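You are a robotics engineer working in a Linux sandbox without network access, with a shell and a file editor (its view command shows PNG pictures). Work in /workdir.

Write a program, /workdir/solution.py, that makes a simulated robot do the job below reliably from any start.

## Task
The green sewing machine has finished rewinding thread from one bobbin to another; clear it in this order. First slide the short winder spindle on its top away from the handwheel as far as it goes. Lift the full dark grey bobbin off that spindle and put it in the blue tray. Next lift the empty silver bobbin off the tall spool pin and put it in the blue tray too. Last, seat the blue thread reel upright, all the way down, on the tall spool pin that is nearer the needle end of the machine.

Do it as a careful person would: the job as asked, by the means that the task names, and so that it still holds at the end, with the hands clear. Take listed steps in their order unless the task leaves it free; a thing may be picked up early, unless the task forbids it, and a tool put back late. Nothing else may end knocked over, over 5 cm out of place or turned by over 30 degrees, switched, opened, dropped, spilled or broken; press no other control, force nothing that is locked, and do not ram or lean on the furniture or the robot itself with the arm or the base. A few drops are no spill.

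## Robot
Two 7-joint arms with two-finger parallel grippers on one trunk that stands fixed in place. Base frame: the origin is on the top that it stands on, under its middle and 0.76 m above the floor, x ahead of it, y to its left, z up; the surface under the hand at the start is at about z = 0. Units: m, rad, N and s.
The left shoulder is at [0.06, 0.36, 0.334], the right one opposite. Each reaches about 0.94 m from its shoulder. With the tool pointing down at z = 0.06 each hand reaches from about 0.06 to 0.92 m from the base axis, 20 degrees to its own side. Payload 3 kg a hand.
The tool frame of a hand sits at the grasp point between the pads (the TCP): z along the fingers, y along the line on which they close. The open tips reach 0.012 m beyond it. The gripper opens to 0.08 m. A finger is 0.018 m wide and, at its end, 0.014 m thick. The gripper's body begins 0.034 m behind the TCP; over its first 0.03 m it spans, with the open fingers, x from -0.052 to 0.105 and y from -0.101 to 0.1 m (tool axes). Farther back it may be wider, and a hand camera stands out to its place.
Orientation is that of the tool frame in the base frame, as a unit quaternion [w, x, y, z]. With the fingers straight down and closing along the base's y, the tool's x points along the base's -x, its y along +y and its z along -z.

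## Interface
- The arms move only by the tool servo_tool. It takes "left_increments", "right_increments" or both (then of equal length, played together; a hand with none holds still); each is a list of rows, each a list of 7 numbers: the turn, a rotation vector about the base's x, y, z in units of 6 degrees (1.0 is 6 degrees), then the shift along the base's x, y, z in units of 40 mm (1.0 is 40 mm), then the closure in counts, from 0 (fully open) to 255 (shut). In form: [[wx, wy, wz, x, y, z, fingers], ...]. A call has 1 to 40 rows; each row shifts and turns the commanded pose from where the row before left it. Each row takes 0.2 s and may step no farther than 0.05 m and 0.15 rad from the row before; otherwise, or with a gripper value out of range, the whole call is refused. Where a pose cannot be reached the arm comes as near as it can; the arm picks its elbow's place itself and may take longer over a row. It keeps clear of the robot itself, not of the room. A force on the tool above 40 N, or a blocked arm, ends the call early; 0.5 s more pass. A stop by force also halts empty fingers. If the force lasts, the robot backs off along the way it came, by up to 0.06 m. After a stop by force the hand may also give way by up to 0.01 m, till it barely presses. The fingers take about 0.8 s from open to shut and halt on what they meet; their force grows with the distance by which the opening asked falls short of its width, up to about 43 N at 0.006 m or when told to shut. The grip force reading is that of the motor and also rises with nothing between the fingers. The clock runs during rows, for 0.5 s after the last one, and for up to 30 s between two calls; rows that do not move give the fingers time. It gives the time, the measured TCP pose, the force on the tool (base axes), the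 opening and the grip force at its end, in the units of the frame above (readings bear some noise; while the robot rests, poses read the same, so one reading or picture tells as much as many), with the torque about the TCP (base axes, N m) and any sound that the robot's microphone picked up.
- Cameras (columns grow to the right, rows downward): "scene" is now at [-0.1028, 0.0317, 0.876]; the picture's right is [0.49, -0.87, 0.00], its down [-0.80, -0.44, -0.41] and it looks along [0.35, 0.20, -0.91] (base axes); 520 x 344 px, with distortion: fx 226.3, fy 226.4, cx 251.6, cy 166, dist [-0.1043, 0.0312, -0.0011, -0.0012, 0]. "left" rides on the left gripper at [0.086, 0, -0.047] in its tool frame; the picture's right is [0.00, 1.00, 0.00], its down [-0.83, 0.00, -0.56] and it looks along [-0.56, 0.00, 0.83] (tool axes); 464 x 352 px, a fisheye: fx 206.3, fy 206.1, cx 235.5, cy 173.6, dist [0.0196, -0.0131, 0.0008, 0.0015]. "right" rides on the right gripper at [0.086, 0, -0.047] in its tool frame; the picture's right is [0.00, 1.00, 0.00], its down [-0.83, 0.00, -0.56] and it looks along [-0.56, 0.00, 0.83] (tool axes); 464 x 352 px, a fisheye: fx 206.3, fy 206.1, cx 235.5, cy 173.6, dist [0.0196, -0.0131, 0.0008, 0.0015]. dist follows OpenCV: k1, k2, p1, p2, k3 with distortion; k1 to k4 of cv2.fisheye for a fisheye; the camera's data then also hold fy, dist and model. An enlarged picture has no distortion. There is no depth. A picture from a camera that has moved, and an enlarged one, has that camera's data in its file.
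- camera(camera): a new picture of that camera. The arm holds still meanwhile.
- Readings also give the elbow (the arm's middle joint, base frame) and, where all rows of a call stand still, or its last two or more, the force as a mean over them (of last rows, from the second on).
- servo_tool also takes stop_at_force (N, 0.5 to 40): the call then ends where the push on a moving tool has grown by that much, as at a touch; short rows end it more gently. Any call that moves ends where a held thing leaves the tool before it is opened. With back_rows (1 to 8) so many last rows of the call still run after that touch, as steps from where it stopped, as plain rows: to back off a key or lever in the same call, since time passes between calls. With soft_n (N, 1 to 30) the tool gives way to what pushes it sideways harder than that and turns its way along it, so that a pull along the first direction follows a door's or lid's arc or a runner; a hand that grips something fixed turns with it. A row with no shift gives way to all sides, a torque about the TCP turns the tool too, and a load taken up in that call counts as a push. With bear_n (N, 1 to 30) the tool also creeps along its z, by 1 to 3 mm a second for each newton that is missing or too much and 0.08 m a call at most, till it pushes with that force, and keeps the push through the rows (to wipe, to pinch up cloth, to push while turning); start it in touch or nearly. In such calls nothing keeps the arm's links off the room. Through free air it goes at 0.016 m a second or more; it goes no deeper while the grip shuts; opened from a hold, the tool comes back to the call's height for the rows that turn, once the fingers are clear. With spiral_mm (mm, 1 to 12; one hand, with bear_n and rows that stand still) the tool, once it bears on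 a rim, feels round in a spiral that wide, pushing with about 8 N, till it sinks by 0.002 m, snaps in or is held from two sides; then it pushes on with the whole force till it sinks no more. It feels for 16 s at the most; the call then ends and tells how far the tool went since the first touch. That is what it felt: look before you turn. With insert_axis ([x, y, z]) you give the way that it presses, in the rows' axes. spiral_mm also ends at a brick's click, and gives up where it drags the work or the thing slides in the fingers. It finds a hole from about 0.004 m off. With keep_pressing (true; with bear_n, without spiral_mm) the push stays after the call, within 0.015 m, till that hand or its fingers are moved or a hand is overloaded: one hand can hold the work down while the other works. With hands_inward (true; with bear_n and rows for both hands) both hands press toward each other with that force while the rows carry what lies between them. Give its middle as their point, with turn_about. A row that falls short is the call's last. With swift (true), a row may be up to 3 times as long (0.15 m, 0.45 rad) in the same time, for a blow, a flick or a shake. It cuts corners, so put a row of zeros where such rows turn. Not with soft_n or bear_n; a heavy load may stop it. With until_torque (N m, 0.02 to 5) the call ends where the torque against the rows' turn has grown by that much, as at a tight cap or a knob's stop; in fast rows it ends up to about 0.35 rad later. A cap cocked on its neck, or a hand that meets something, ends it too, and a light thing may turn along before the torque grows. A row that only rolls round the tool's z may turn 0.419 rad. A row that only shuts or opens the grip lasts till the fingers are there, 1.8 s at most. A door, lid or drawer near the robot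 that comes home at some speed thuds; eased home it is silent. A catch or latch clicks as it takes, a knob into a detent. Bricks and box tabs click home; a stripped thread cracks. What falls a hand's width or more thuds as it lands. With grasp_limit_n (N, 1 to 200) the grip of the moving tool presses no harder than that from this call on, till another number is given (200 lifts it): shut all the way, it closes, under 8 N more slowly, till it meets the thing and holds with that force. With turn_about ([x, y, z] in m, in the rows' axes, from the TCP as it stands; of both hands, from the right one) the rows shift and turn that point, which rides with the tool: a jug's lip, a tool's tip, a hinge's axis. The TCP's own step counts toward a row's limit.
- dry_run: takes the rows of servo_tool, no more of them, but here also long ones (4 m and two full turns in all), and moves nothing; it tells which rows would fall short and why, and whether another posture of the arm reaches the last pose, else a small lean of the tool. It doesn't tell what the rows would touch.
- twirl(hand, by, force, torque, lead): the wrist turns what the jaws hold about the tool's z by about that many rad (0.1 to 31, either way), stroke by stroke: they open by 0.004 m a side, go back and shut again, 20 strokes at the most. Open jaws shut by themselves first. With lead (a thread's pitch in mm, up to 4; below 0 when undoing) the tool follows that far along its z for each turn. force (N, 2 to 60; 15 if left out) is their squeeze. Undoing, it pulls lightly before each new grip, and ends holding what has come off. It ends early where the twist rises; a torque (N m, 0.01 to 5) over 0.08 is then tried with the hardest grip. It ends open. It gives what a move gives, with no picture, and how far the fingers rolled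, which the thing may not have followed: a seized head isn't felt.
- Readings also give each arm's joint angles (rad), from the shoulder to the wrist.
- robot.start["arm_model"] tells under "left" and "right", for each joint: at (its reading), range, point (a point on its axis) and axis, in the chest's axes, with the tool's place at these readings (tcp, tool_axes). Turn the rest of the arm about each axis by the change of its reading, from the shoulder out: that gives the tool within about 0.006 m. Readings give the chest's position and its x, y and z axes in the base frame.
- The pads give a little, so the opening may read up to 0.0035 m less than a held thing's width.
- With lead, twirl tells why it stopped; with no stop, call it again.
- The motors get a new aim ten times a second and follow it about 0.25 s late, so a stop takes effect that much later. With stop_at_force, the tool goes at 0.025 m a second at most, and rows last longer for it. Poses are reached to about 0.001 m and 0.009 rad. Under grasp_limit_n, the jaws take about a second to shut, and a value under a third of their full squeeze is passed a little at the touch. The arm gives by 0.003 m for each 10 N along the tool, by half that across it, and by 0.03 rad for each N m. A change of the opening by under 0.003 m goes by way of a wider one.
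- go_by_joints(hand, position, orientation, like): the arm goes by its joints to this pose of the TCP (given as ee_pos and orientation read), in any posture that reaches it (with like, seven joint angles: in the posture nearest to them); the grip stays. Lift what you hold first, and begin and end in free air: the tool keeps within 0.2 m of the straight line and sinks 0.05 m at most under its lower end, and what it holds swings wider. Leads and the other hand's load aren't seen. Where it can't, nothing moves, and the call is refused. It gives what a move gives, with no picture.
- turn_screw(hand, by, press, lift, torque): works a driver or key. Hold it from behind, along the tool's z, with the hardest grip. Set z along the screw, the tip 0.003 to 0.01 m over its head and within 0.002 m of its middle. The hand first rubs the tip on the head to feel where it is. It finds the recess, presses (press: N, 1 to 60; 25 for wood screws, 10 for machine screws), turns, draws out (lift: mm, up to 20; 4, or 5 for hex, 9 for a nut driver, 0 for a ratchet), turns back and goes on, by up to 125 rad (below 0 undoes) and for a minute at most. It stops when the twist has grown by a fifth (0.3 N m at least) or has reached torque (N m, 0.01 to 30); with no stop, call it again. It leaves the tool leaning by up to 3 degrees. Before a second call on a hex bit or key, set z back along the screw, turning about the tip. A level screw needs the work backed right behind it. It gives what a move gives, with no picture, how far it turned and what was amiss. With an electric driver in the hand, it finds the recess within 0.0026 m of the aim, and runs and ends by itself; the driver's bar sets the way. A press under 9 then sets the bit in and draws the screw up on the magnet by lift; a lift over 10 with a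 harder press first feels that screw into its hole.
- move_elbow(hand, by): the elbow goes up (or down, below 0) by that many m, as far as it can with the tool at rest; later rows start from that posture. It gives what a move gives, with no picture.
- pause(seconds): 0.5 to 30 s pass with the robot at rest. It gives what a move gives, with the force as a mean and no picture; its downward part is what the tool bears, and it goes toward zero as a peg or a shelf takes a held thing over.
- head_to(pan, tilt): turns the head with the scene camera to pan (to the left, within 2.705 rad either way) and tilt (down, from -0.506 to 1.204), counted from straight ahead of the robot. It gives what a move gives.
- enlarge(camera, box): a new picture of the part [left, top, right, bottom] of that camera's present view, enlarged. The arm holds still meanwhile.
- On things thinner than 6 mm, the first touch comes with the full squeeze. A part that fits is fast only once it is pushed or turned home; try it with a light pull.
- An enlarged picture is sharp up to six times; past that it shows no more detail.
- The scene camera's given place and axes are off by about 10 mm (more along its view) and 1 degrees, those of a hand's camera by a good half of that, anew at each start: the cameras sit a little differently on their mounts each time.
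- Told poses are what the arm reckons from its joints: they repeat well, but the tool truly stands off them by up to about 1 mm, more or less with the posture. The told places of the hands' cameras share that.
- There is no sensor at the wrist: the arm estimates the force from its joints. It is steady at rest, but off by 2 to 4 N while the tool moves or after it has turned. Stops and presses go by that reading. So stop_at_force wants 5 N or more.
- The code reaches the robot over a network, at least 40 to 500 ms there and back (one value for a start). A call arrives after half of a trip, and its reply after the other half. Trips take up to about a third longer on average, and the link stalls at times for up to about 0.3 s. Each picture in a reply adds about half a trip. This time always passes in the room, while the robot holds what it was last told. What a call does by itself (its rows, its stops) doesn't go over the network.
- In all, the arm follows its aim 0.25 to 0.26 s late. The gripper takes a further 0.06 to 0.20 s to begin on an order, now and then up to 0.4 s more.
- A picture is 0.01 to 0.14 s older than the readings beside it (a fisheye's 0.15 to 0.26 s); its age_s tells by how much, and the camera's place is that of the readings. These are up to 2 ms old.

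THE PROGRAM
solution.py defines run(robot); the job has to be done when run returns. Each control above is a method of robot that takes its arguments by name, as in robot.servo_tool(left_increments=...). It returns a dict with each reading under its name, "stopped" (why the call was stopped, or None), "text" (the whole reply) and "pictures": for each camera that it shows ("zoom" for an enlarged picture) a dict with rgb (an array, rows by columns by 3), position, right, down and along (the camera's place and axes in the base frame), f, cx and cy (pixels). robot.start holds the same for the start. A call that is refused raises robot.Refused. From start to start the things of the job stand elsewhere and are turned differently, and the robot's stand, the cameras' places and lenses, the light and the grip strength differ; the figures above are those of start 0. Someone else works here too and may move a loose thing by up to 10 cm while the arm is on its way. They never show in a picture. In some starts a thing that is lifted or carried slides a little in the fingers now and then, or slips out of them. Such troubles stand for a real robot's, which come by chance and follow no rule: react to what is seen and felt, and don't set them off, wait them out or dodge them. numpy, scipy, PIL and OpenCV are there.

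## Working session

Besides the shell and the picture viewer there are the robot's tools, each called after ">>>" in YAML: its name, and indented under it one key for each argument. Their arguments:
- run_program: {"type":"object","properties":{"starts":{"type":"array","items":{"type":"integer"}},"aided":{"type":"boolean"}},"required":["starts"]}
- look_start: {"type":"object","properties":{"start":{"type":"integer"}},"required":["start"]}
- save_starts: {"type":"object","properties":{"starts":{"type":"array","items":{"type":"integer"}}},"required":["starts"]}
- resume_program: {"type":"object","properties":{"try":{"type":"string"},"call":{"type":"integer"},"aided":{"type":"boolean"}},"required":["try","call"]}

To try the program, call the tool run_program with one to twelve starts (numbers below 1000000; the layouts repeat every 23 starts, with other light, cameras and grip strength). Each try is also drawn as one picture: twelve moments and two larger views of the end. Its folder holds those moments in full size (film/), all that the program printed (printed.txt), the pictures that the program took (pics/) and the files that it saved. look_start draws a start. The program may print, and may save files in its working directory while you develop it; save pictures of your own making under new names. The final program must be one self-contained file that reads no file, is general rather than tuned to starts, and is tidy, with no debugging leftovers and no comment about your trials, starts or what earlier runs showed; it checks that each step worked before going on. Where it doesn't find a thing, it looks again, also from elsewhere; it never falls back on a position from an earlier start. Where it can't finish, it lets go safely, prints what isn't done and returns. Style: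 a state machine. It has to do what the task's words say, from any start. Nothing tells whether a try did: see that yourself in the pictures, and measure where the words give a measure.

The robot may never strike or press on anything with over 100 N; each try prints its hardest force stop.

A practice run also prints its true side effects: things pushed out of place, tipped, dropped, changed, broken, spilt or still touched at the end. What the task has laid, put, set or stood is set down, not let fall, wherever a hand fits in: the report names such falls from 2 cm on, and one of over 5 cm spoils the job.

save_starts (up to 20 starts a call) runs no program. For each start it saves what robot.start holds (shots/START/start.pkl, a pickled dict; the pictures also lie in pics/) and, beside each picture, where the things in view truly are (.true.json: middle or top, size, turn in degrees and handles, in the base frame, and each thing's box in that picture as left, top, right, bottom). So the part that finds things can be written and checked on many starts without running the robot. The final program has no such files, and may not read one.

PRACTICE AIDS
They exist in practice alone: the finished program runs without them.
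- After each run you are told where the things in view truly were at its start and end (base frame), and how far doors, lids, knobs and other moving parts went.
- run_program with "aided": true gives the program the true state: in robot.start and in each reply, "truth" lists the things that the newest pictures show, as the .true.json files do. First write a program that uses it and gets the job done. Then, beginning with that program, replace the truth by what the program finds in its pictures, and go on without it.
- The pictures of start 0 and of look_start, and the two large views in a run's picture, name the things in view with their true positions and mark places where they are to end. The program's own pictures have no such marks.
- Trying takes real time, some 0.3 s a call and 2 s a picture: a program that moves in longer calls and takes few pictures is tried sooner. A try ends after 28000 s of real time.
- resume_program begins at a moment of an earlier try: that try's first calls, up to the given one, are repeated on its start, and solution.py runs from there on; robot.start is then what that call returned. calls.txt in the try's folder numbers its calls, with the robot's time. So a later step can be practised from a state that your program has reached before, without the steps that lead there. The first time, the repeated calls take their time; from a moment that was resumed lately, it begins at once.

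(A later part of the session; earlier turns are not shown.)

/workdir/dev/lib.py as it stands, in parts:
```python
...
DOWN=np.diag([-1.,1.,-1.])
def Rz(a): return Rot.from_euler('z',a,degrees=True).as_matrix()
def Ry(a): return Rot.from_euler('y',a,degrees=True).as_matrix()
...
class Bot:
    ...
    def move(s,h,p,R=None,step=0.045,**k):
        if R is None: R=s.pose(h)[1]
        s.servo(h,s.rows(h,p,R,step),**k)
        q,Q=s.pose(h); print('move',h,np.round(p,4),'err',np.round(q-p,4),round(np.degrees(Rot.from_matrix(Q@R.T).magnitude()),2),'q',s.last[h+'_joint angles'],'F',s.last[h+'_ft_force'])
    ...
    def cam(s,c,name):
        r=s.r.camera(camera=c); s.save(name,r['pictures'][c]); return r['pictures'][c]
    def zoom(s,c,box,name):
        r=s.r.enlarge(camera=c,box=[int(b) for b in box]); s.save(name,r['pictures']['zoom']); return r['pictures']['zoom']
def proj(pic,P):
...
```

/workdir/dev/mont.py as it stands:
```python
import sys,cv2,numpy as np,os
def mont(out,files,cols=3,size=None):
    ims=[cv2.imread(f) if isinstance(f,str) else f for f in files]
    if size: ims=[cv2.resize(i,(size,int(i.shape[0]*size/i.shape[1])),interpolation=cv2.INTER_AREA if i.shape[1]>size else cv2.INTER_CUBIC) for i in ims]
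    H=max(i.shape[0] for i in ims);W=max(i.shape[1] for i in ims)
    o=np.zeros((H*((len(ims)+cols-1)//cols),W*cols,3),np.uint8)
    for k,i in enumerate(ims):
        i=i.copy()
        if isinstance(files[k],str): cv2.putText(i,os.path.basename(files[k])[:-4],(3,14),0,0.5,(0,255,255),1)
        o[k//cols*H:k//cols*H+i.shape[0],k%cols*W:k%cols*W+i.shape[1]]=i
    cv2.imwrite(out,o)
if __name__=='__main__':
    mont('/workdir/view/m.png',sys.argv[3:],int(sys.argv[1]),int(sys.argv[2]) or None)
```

>>> run_program:
  starts: [0]

```text
start 0: the program ran to its end; ended at 88 s after 88 calls; force stops 0; side effects: none; picture: runs/006_start0/film.png
truly, at the start (base frame, m): bobbin middle [0.362, 0.179, 0.287], turned 0.0 degrees; blue bobbin tray top [0.23, 0.02, 0.003], turned 85.0 degrees; empty bobbin middle [0.39, 0.352, 0.285], turned 0.0 degrees; thread reel middle [-0.037, 0.205, 0.028], turned 20.0 degrees; green sewing machine left spool pin top [0.39, 0.352, 0.279], turned -90.0 degrees; green sewing machine carry grip middle [0.368, 0.288, 0.28], turned to -0.0 degrees (shut 0.0, open 90.0); green sewing machine handwheel middle [0.37, 0.137, 0.218], turned to -0.0 degrees (shut 0.0, open 360.0); green sewing machine tension dial middle [0.315, 0.383, 0.228], turned to 60.0 degrees (shut 0.0, open 180.0); green sewing machine stitch length slider middle [0.314, 0.229, 0.223], slid to 0.022 (shut 0.0, open 0.033)
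truly, at the end (base frame, m): bobbin middle [0.231, 0.021, 0.01], turned -29.0 degrees; blue bobbin tray top [0.23, 0.019, 0.003], turned 85.0 degrees; empty bobbin middle [0.234, 0.053, 0.01], turned -55.0 degrees; thread reel middle [-0.037, 0.205, 0.028], turned 20.0 degrees; bobbin tray middle [0.23, 0.019, 0.011], turned 85.0 degrees; bobbin middle [0.215, -0.006, 0.01], turned 0.0 degrees; green sewing machine reverse lever middle [0.309, 0.168, 0.102], slid to -0.0 (shut 0.0, open 0.012); green sewing machine power switch middle [0.337, 0.136, 0.032], slid to 0.0 (shut 0.0, open 0.008); green sewing machine stitch dial middle [0.31, 0.224, 0.135], turned to 0.0 degrees (shut 0.0, open 250.0); green sewing machine handwheel middle [0.37, 0.137, 0.218], turned to 0.0 degrees (shut 0.0, open 360.0); green sewing machine stitch length slider middle [0.314, 0.229, 0.223], slid to 0.022 (shut 0.0, open 0.033); green machine cord middle [0.467, 0.0, 0.015]; green sewing machine middle [0.367, 0.336, 0.172], turned -90.0 degrees; cotton cloth middle [0.304, -0.236, 0.017], its own corners [[0.191, -0.353, 0.017], [0.407, -0.352, 0.017], [0.408, -0.132, 0.017], [0.192, -0.133, 0.017]], 100% lying open; pressing board middle [0.3, -0.24, 0.008], turned 0.0 degrees; green sewing machine carry grip middle [0.368, 0.288, 0.28], turned to -0.0 degrees (shut 0.0, open 90.0)
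truly, parts that move: green sewing machine carry grip turns from 0 (shut) to 90 (open) degrees: -0 at the start, -0 to -0 on the way, -0 at the end; green sewing machine handwheel turns from 0 (shut) to 360 (open) degrees: -0 at the start, -0 to -0 on the way, 0 at the end; green sewing machine tension dial turns from 0 (shut) to 180 (open) degrees: 60 at the start, 60 to 60 on the way, 60 at the end; green sewing machine stitch length slider slides from 0 (shut) to 33 (open) mm: 22 at the start, 22 to 22 on the way, 22 at the end; iron heat dial turns from 0 (shut) to 270 (open) degrees: 0 at the start, 0 to 0 on the way, 0 at the end; green sewing machine stitch dial turns from 0 (shut) to 250 (open) degrees: 0 at the start, 0 to 0 on the way, 0 at the end; green sewing machine reverse lever slides from 0 (shut) to 12 (open) mm: -0 at the start, -0 to -0 on the way, -0 at the end; green sewing machine bobbin cover slides from 0 (shut) to 27 (open) mm: 0 at the start, 0 to 0 on the way, 0 at the end
per_width': 0.0195, 'left_grasp_force': 16.5}
lift {'t': 68.5, 'stopped': None, 'left_ee_pos': [0.3904, 0.3517, 0.3358], 'left_ft_force': [1.9, 0.6, -0.8], 'left_torque': [-0.1, 0.27, -0.31], 'left_gripper_width': 0.0195, 'left_grasp_force': 16.3}
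lift {'t': 69.9, 'stopped': None, 'left_ee_pos': [0.3902, 0.3519, 0.3458], 'left_ft_force': [2.0, 0.0, -0.1], 'left_torque': [-0.04, 0.22, -0.47], 'left_gripper_width': 0.0195, 'left_grasp_force': 16.5}
lift {'t': 71.3, 'stopped': None, 'left_ee_pos': [0.3902, 0.3517, 0.356], 'left_ft_force': [2.1, 0.3, -0.2], 'left_torque': [-0.15, 0.13, -0.5], 'left_gripper_width': 0.0195, 'left_grasp_force': 16.4}
lift {'t': 72.8, 'stopped': None, 'left_ee_pos': [0.3904, 0.352, 0.3655], 'left_ft_force': [1.1, -0.9, -1.2], 'left_torque': [-0.07, 0.22, -0.39], 'left_gripper_width': 0.0195, 'left_grasp_force': 16.9}
lift {'t': 74.2, 'stopped': None, 'left_ee_pos': [0.3903, 0.3521, 0.376], 'left_ft_force': [1.3, 0.9, -1.0], 'left_torque': [-0.14, 0.31, -0.26], 'left_gripper_width': 0.0195, 'left_grasp_force': 16.4}
a2r 512 is not a number from 0 to 352
move right [ 0.36 -0.35  0.45] err [-0.0001 -0.0007 -0.0004] 0.27 q [0.536, -0.894, -0.339, 2.478, -0.26, 1.532, -0.456] F [1.8, -0.9, -4.0]
move left [0.28 0.05 0.42] err [ 0.0003 -0.0006  0.0002] 0.43 q [0.391, -0.23, 0.691, 2.044, -0.253, 1.859, -0.627] F [0.5, -0.9, 0.6]
move left [0.233 0.053 0.05 ] err [-0.0016  0.      0.0008] 0.59 q [0.527, 0.471, 0.63, 2.396, -0.635, 1.138, 0.038] F [0.7, -0.7, 1.6]
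STOP stopped in row 8 (left hand): the force on the tool changed by as much as was asked; the commanded pose now lies on the row's line, as far along as the tool got
move left [0.233 0.053 0.012] err [0.0009 0.0005 0.0083] 0.29 q [0.531, 0.571, 0.6, 2.363, -0.705, 1.112, 0.082] F [-0.4, 0.0, -1.6]
set {'t': 85.2, 'stopped': "stopped in row 8 (left hand): the force on the tool changed by as much as was asked; the commanded pose now lies on the row's line, as far along as the tool got", 'left_ee_pos': [0.2339, 0.0535, 0.0203], 'left_ft_force': [-0.4, 0.0, -1.6], 'left_torque': [0.18, 0.07, 0.02], 'left_gripper_width': 0.0192, 'left_grasp_force': 22.1}
open {'t': 86.3, 'stopped': None, 'left_ee_pos': [0.2339, 0.0533, 0.0205], 'left_ft_force': [-0.1, 0.0, -0.9], 'left_torque': [0.21, 0.07, 0.14], 'left_gripper_width': 0.0304, 'left_grasp_force': 0.0}
move left [0.233 0.053 0.1  ] err [0.0002 0.     0.0006] 0.28 q [0.452, 0.326, 0.723, 2.421, -0.52, 1.21, -0.065] F [-0.4, 0.2, -1.5]
```

```bash
cd /workdir/runs/006_start0; sed -e "s/'left_//g; s/'stopped': None, //; s/'//g" printed.txt | cut -c1-190 | grep -v '^right_\|^chest\|^head' | head -56; python3 ../../dev/mont.py 2 928 g0.png g1.png; cp ../../view/m.png ../../view/m1.png; python3 ../../dev/mont.py 5 380 w0.png w1.png w2.png w3.png w4.png t0.png t1.png t2.png a0.png a0r.png a1.png a1r.png a2.png t3.png t4.png
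```

```text
move right [ 0.36 -0.25  0.45] err [-0.0004  0.     -0.0009] 0.3 q [0.827, -0.826, -0.332, 2.447, -0.241, 1.491, -0.958] F [-0.5, -3.4, -3.8]
move right [ 0.36 -0.2   0.36] err [ 0.0002 -0.0005  0.0003] 0.42 q [0.841, -0.274, -0.005, 2.351, -0.552, 1.765, -0.637] F [-0.2, -4.4, 0.3]
move left [0.36 0.1  0.42] err [-0.0002 -0.0004  0.0006] 0.46 q [0.623, -0.511, 0.079, 2.347, 0.033, 1.309, -0.894] F [0.8, 2.0, 2.0]
g0 676 is not a number from 0 to 352
move left [0.36 0.1  0.42] err [0.0001 0.0001 0.0004] 36.73 q [0.438, -0.529, 0.229, 2.351, 0.117, 1.307, -0.035] F [-0.3, 0.0, 1.4]
g1 676 is not a number from 0 to 352
move right [ 0.42 -0.2   0.36] err [0.0009 0.     0.    ] 0.29 q [0.791, -0.15, -0.049, 2.231, -0.616, 1.714, -0.707] F [-0.4, -4.7, -1.5]
2.3000000000000007 t: 14.3
left_ee_pos: [0.3619, 0.1794, 0.3745]
left_orientation: [0.0, 0.708, 0.706, 0.001]
left_ft_force: [-0.2, 2.1, 2.7]
left_torque: [-0.27, -0.11, 0.22]
left_gripper_width: 0.08
left_grasp_force: 0.1
left_joint angles: [0.414, -0.653, 0.108, 2.569, 0.068, 1.223, -1.098]
left_elbow: [-0.06, 0.4031, 0.6348]
move left [0.362  0.179  0.3145] err [ 0.0002 -0.0002 -0.0001] 0.18 q [0.417, -0.602, 0.117, 2.691, 0.075, 1.051, -1.096] F [-0.4, 0.7, 2.4]
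move left [0.362  0.179  0.2945] err [ 0.0002 -0.0002 -0.0006] 0.62 q [0.419, -0.572, 0.117, 2.723, 0.082, 0.993, -1.091] F [0.7, 1.2, 1.6]
down {t: 17.9, ee_pos: [0.3622, 0.1788, 0.2939], ft_force: [0.7, 1.2, 1.6], torque: [-0.22, 0.15, 0.31], gripper_width: 0.0381, grasp_force: 0.0}
grip {t: 20.2, ee_pos: [0.3621, 0.1788, 0.2941], ft_force: [0.3, 1.2, 1.2], torque: [-0.15, 0.13, 0.27], gripper_width: 0.0198, grasp_force: 16.9}
rest {t: 21.3, ee_pos: [0.3621, 0.1788, 0.2941], ft_force: [0.4, 1.0, 1.3], torque: [-0.14, 0.13, 0.27], gripper_width: 0.0198, grasp_force: 17.0}
slide {t: 22.9, ee_pos: [0.362, 0.1801, 0.294], ft_force: [-0.6, -1.2, 2.3], torque: [-0.13, -0.03, 0.2], gripper_width: 0.0198, grasp_force: 17.3}
slide {t: 24.1, ee_pos: [0.3619, 0.1828, 0.2941], ft_force: [-0.2, 1.0, 2.8], torque: [-0.21, -0.05, 0.23], gripper_width: 0.0198, grasp_force: 16.3}
slide {t: 25.3, ee_pos: [0.3619, 0.1846, 0.2939], ft_force: [0.2, 0.4, 1.8], torque: [-0.22, -0.01, 0.17], gripper_width: 0.0198, grasp_force: 17.3}
slide {t: 26.6, ee_pos: [0.3622, 0.1872, 0.2941], ft_force: [0.1, 1.8, 1.4], torque: [-0.21, 0.08, 0.23], gripper_width: 0.0198, grasp_force: 17.2}
slide {t: 27.8, ee_pos: [0.3623, 0.1893, 0.2943], ft_force: [-0.5, 2.8, 1.5], torque: [-0.3, 0.01, 0.15], gripper_width: 0.0198, grasp_force: 16.5}
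slide {t: 29.0, ee_pos: [0.3622, 0.1903, 0.2944], ft_force: [-0.3, -0.8, 1.6], torque: [-0.34, 0.05, 0.13], gripper_width: 0.0198, grasp_force: 16.7}
slide {t: 30.2, ee_pos: [0.362, 0.1905, 0.2944], ft_force: [-0.1, -6.8, 1.5], torque: [-0.27, 0.0, 0.13], gripper_width: 0.0198, grasp_force: 17.1}
slide {t: 31.9, ee_pos: [0.3619, 0.1943, 0.2944], ft_force: [1.3, -0.2, 1.8], torque: [-0.27, 0.16, 0.23], gripper_width: 0.0186, grasp_force: 16.9}
w3 440 is not a number from 0 to 352
relax {t: 33.4, ee_pos: [0.362, 0.1901, 0.2943], ft_force: [0.8, 1.1, 2.1], torque: [-0.06, 0.29, 0.26], gripper_width: 0.0186, grasp_force: 17.8}
lift {t: 34.6, ee_pos: [0.362, 0.19, 0.2974], ft_force: [0.0, 0.4, 1.6], torque: [-0.1, 0.09, 0.21], gripper_width: 0.0186, grasp_force: 17.1}
lift {t: 35.8, ee_pos: [0.362, 0.1901, 0.3002], ft_force: [0.9, 1.4, 1.9], torque: [-0.17, 0.09, 0.04], gripper_width: 0.0186, grasp_force: 17.3}
lift {t: 37.0, ee_pos: [0.362, 0.1898, 0.3031], ft_force: [1.8, 1.1, 2.0], torque: [-0.23, 0.16, 0.06], gripper_width: 0.0186, grasp_force: 17.4}
lift {t: 38.2, ee_pos: [0.362, 0.19, 0.3064], ft_force: [1.3, 0.8, 1.0], torque: [-0.22, 0.07, -0.02], gripper_width: 0.0186, grasp_force: 16.9}
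lift {t: 39.4, ee_pos: [0.3621, 0.1902, 0.3092], ft_force: [1.1, 1.0, 0.9], torque: [-0.26, 0.13, 0.0], gripper_width: 0.0186, grasp_force: 17.3}
lift {t: 40.7, ee_pos: [0.3619, 0.1901, 0.3123], ft_force: [0.0, 1.0, 1.4], torque: [-0.21, 0.05, 0.06], gripper_width: 0.0186, grasp_force: 16.8}
move left [0.362  0.19   0.3645] err [ 0.     -0.0005  0.0005] 0.16 q [0.412, -0.663, 0.087, 2.602, 0.063, 1.203, -1.11] F [1.2, 1.6, 1.6]
move left [0.26 0.05 0.37] err [-0.0008  0.     -0.0002] 0.13 q [0.597, -0.625, 0.349, 2.531, 0.215, 1.218, -0.85] F [0.8, 2.5, 1.0]
move left [0.23  0.024 0.04 ] err [0.0009 0.0003 0.0005] 0.22 q [0.628, 0.288, 0.332, 2.73, -0.604, 0.166, -0.117] F [0.3, 1.1, 1.9]
STOP stopped in row 7 (left hand): the force on the tool changed by as much as was asked; the commanded pose now lies on the rows line, as far along as the tool got
move left [0.23  0.024 0.01 ] err [0.0011 0.0009 0.0071] 0.22 q [0.744, 0.372, 0.194, 2.695, -0.717, 0.108, -0.023] F [0.1, -0.2, -0.3]
set {t: 48.0, stopped: "stopped in row 7 (left hand): the force on the tool changed by as much as was asked; the commanded pose now lies on the rows line, as far along as the tool got", ee_p
open {t: 49.4, ee_pos: [0.2302, 0.0246, 0.0171], ft_force: [0.7, -0.4, -0.4], torque: [-0.07, 0.14, 0.01], gripper_width: 0.0294, grasp_force: 0.1}
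move left [0.23  0.024 0.08 ] err [ 0.0004 -0.0002  0.    ] 0.11 q [0.424, 0.136, 0.604, 2.782, -0.307, 0.257, -0.332] F [1.5, -0.8, 0.0]
move left [0.26 0.05 0.42] err [-0.002  -0.0008 -0.0135] 0.41 q [0.443, -0.679, 0.452, 2.443, 0.281, 1.335, -0.84] F [0.0, -1.6, -1.3]
move left [0.41   0.352  0.3955] err [0.0008 0.0005 0.0003] 0.2 q [-0.15, -0.178, 0.155, 2.08, 0.021, 1.932, -0.009] F [0.5, -0.7, 0.2]
move left [0.39   0.352  0.3155] err [-0.0002 -0.0006  0.0002] 0.12 q [-0.143, -0.182, 0.155, 2.297, 0.028, 1.724, -0.007] F [1.0, 0.9, -0.4]
a0r 479 is not a number from 0 to 352
move left [0.39   0.352  0.2955] err [ 0.0006 -0.0003  0.0004] 0.17 q [-0.141, -0.159, 0.155, 2.327, 0.026, 1.67, -0.007] F [2.8, 1.0, 0.2]
down {t: 59.3, ee_pos: [0.3906, 0.3517, 0.2959], ft_force: [2.8, 1.0, 0.2], torque: [-0.16, 0.27, -0.07], gripper_width: 0.0374, grasp_force: 0.1}
a1r 479 is not a number from 0 to 352
grip {t: 61.7, ee_pos: [0.3905, 0.3517, 0.2961], ft_force: [2.8, 0.7, 0.4], torque: [-0.18, 0.3, -0.16], gripper_width: 0.0195, grasp_force: 16.3}
rest {t: 62.9, ee_pos: [0.3905, 0.3517, 0.2961], ft_force: [2.6, 0.6, 0.3], torque: [-0.18, 0.33, -0.17], gripper_width: 0.0195, grasp_force: 16.5}
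lift {t: 64.3, ee_pos: [0.3903, 0.3518, 0.3056], ft_force: [1.3, 0.9, -0.2], torque: [-0.09, 0.29, -0.28], gripper_width: 0.0195, grasp_force: 16.4}
lift {t: 65.7, ee_pos: [0.3903, 0.3517, 0.3162], ft_force: [1.7, 0.4, -0.4], torque: [-0.08, 0.29, -0.35], gripper_width: 0.0195, grasp_force: 16.5}[ WARN:0@0.025] global loadsave.cpp:275 findDecoder imread_('g0.png'): can't open/read file: check file path/integrity
[ WARN:0@0.026] global loadsave.cpp:275 findDecoder imread_('g1.png'): can't open/read file: check file path/integrity
Traceback (most recent call last):
  File "/workdir/runs/006_start0/../../dev/mont.py", line 13, in <module>
    mont('/workdir/view/m.png',sys.argv[3:],int(sys.argv[1]),int(sys.argv[2]) or None)
    ~~~~^^^^^^^^^^^^^^^^^^^^^^^^^^^^^^^^^^^^^^^^^^^^^^^^^^^^^^^^^^^^^^^^^^^^^^^^^^^^^^
  File "/workdir/runs/006_start0/../../dev/mont.py", line 4, in mont
    if size: ims=[cv2.resize(i,(size,int(i.shape[0]*size/i.shape[1])),interpolation=cv2.INTER_AREA if i.shape[1]>size else cv2.INTER_CUBIC) for i in ims]
                                         ^^^^^^^
AttributeError: 'NoneType' object has no attribute 'shape'
[ WARN:0@0.063] global loadsave.cpp:275 findDecoder imread_('w3.png'): can't open/read file: check file path/integrity
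[ WARN:0@0.111] global loadsave.cpp:275 findDecoder imread_('a0r.png'): can't open/read file: check file path/integrity
[ WARN:0@0.119] global loadsave.cpp:275 findDecoder imread_('a1r.png'): can't open/read file: check file path/integrity
Traceback (most recent call last):
  File "/workdir/runs/006_start0/../../dev/mont.py", line 13, in <module>
    mont('/workdir/view/m.png',sys.argv[3:],int(sys.argv[1]),int(sys.argv[2]) or None)
    ~~~~^^^^^^^^^^^^^^^^^^^^^^^^^^^^^^^^^^^^^^^^^^^^^^^^^^^^^^^^^^^^^^^^^^^^^^^^^^^^^^
  File "/workdir/runs/006_start0/../../dev/mont.py", line 4, in mont
    if size: ims=[cv2.resize(i,(size,int(i.shape[0]*size/i.shape[1])),interpolation=cv2.INTER_AREA if i.shape[1]>size else cv2.INTER_CUBIC) for i in ims]
                                         ^^^^^^^
AttributeError: 'NoneType' object has no attribute 'shape'
```

View /workdir/view/m.png

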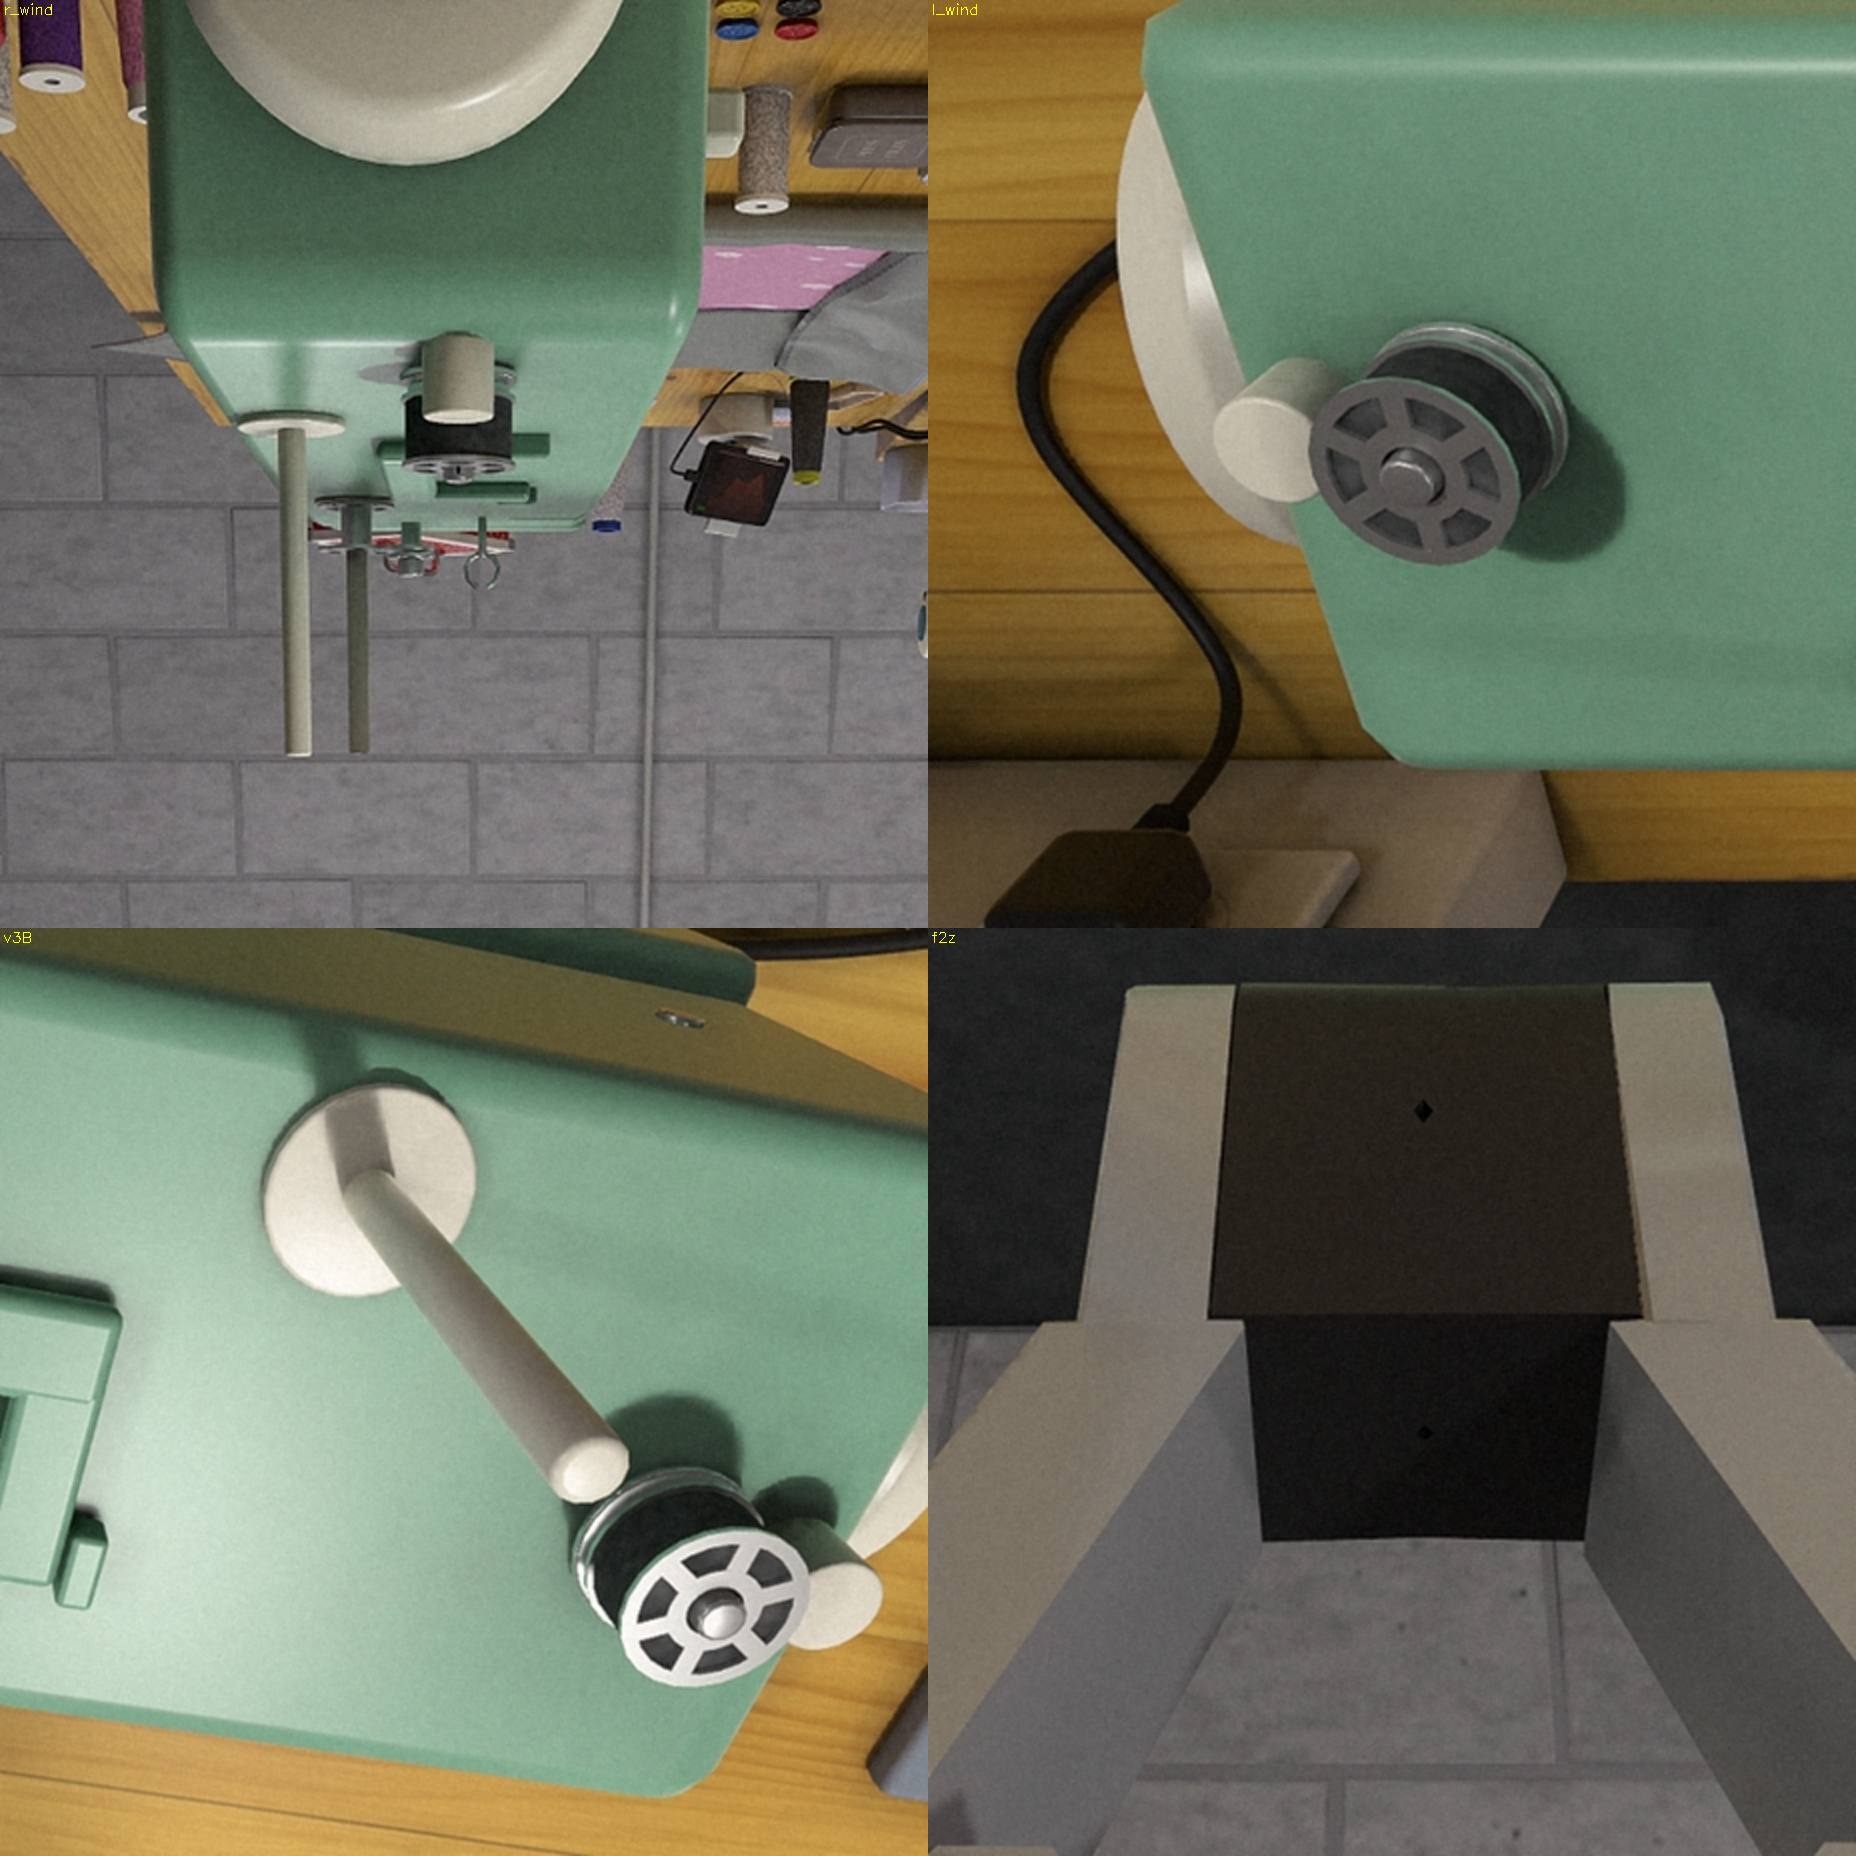

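View /workdir/view/m1.png

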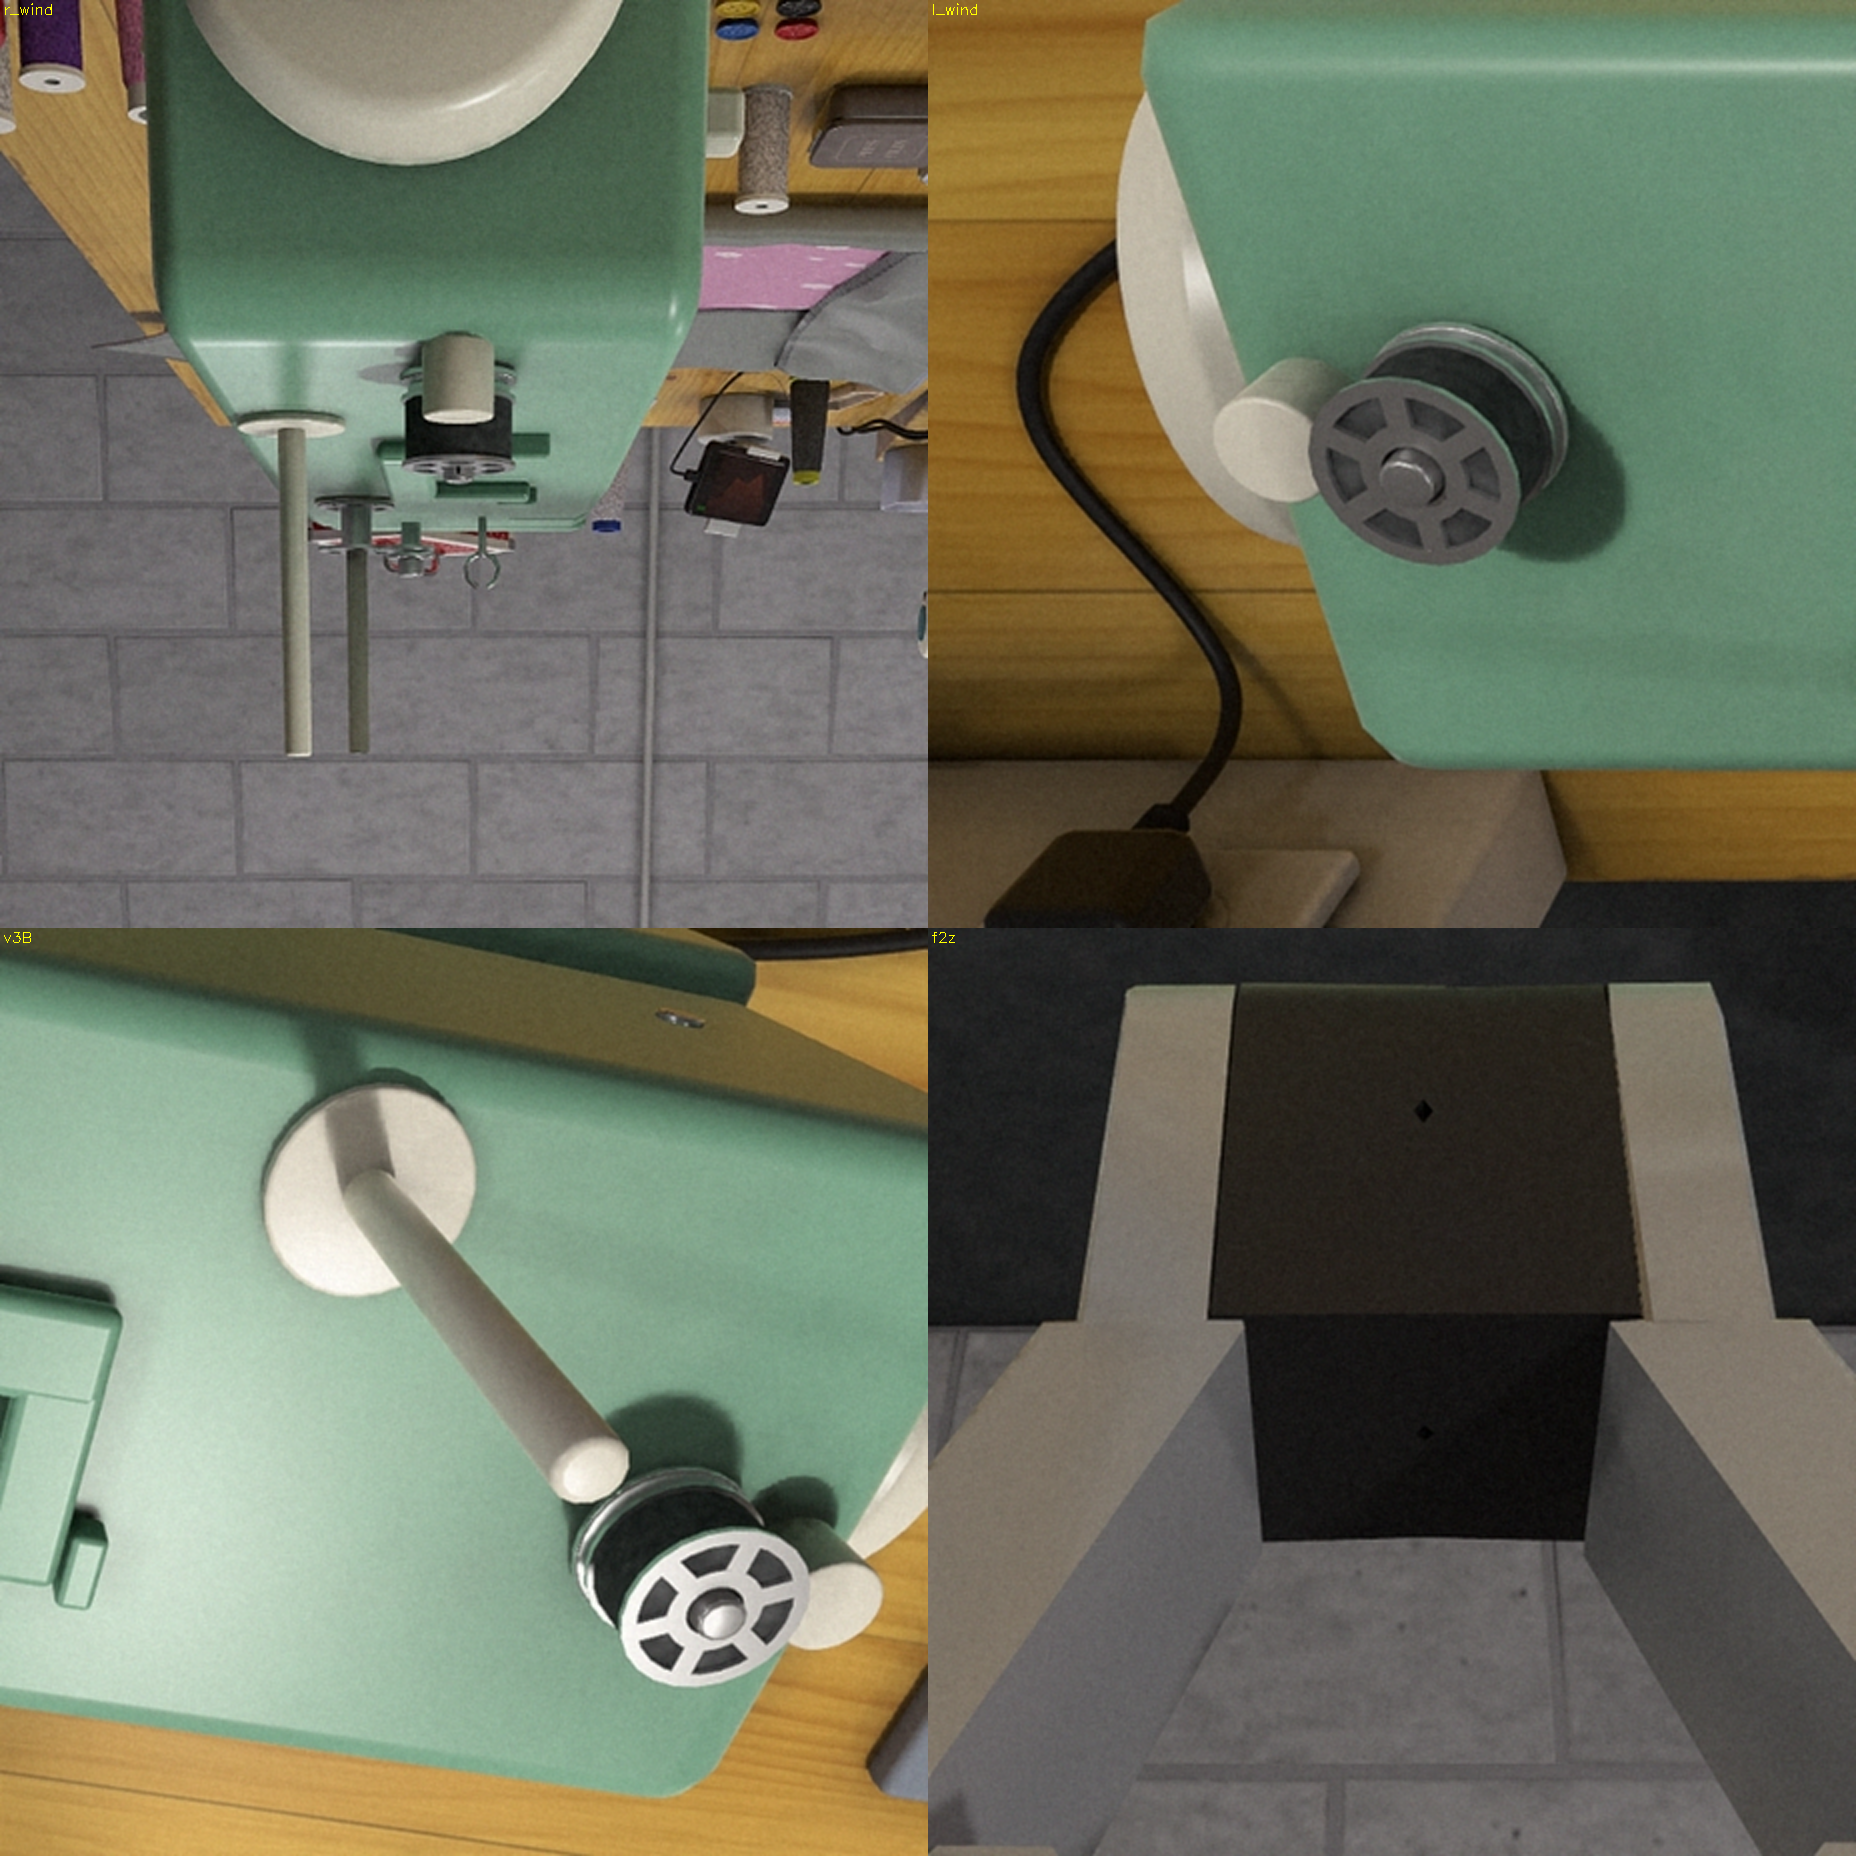

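```bash
cd /workdir/runs/006_start0; head -12 calls.txt; python3 ../../dev/mont.py 5 340 w0.png w1.png w2.png w4.png t0.png t1.png a0.png a1.png a2.png t4.png
cd /workdir/dev; cat > e5.py <<'E'
def run(robot):
    b=Bot(robot)
    def z(c,P,half,name):
        pic=b.cam(c,name+'_w')
        u,v=proj(pic,P)[0]; 
        try: return b.zoom(c,[max(0,u-half),max(0,v-half),min(463,u+half),min(351,v+half)],name)
        except robot.Refused as e: print(name,e)
    O=lambda y,l: Rz(y)@Ry(l)@DOWN
    b.move('right',[.36,-.25,.45],O(90,0))
    b.move('right',[.36,-.2,.36],O(90,50))
    b.move('left',[.36,.1,.42],O(-90,0))
    b.move('left',[.36,.1,.42],O(0,0)); print(b.last['text'][:300], b.last.keys())
    b.last=robot.pause(seconds=1); print(b.last['text'][:200])
    b.move('left',[.36,.1,.42],O(0,0))
    b.move('right',[.36,-.25,.45],O(90,0))
    b.move('right',[.36,-.25,.5],O(90,-50))
    z('right',[.36,.1,.52],75,'g0')
    b.move('left',[.36,.1,.42],O(90,0))
    z('right',[.36,.1,.52],75,'g1')
    b.move('left',[.36,.1,.42],O(-90,0))
    z('right',[.36,.1,.52],75,'g2')
    b.move('left',[.36,.36,.55],O(0,0))
    b.move('right',[.2,-.0,.45],O(90,0))
    b.move('right',[.18,.1,.25],O(90,0))
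    b.cam('right','h0')
    b.move('right',[.18,.1,.2],O(160,0))
    b.cam('right','h1')
    b.move('right',[.18,.12,.15],O(90,-15))
    b.cam('right','h2')
    z('right',[.32,.3,.14],90,'h2m')
    z('right',[.05,.3,.1],70,'h2b')
E
cat lib.py e5.py > ../solution.py
```

```text
1 3.0 s servo_tool
2 5.1 s servo_tool
3 8.2 s servo_tool
4 8.3 s camera
5 10.7 s servo_tool
6 10.8 s camera
7 12.0 s servo_tool
8 14.3 s go_by_joints
9 15.5 s servo_tool
10 16.5 s servo_tool
11 16.6 s camera
12 16.8 s enlarge
```

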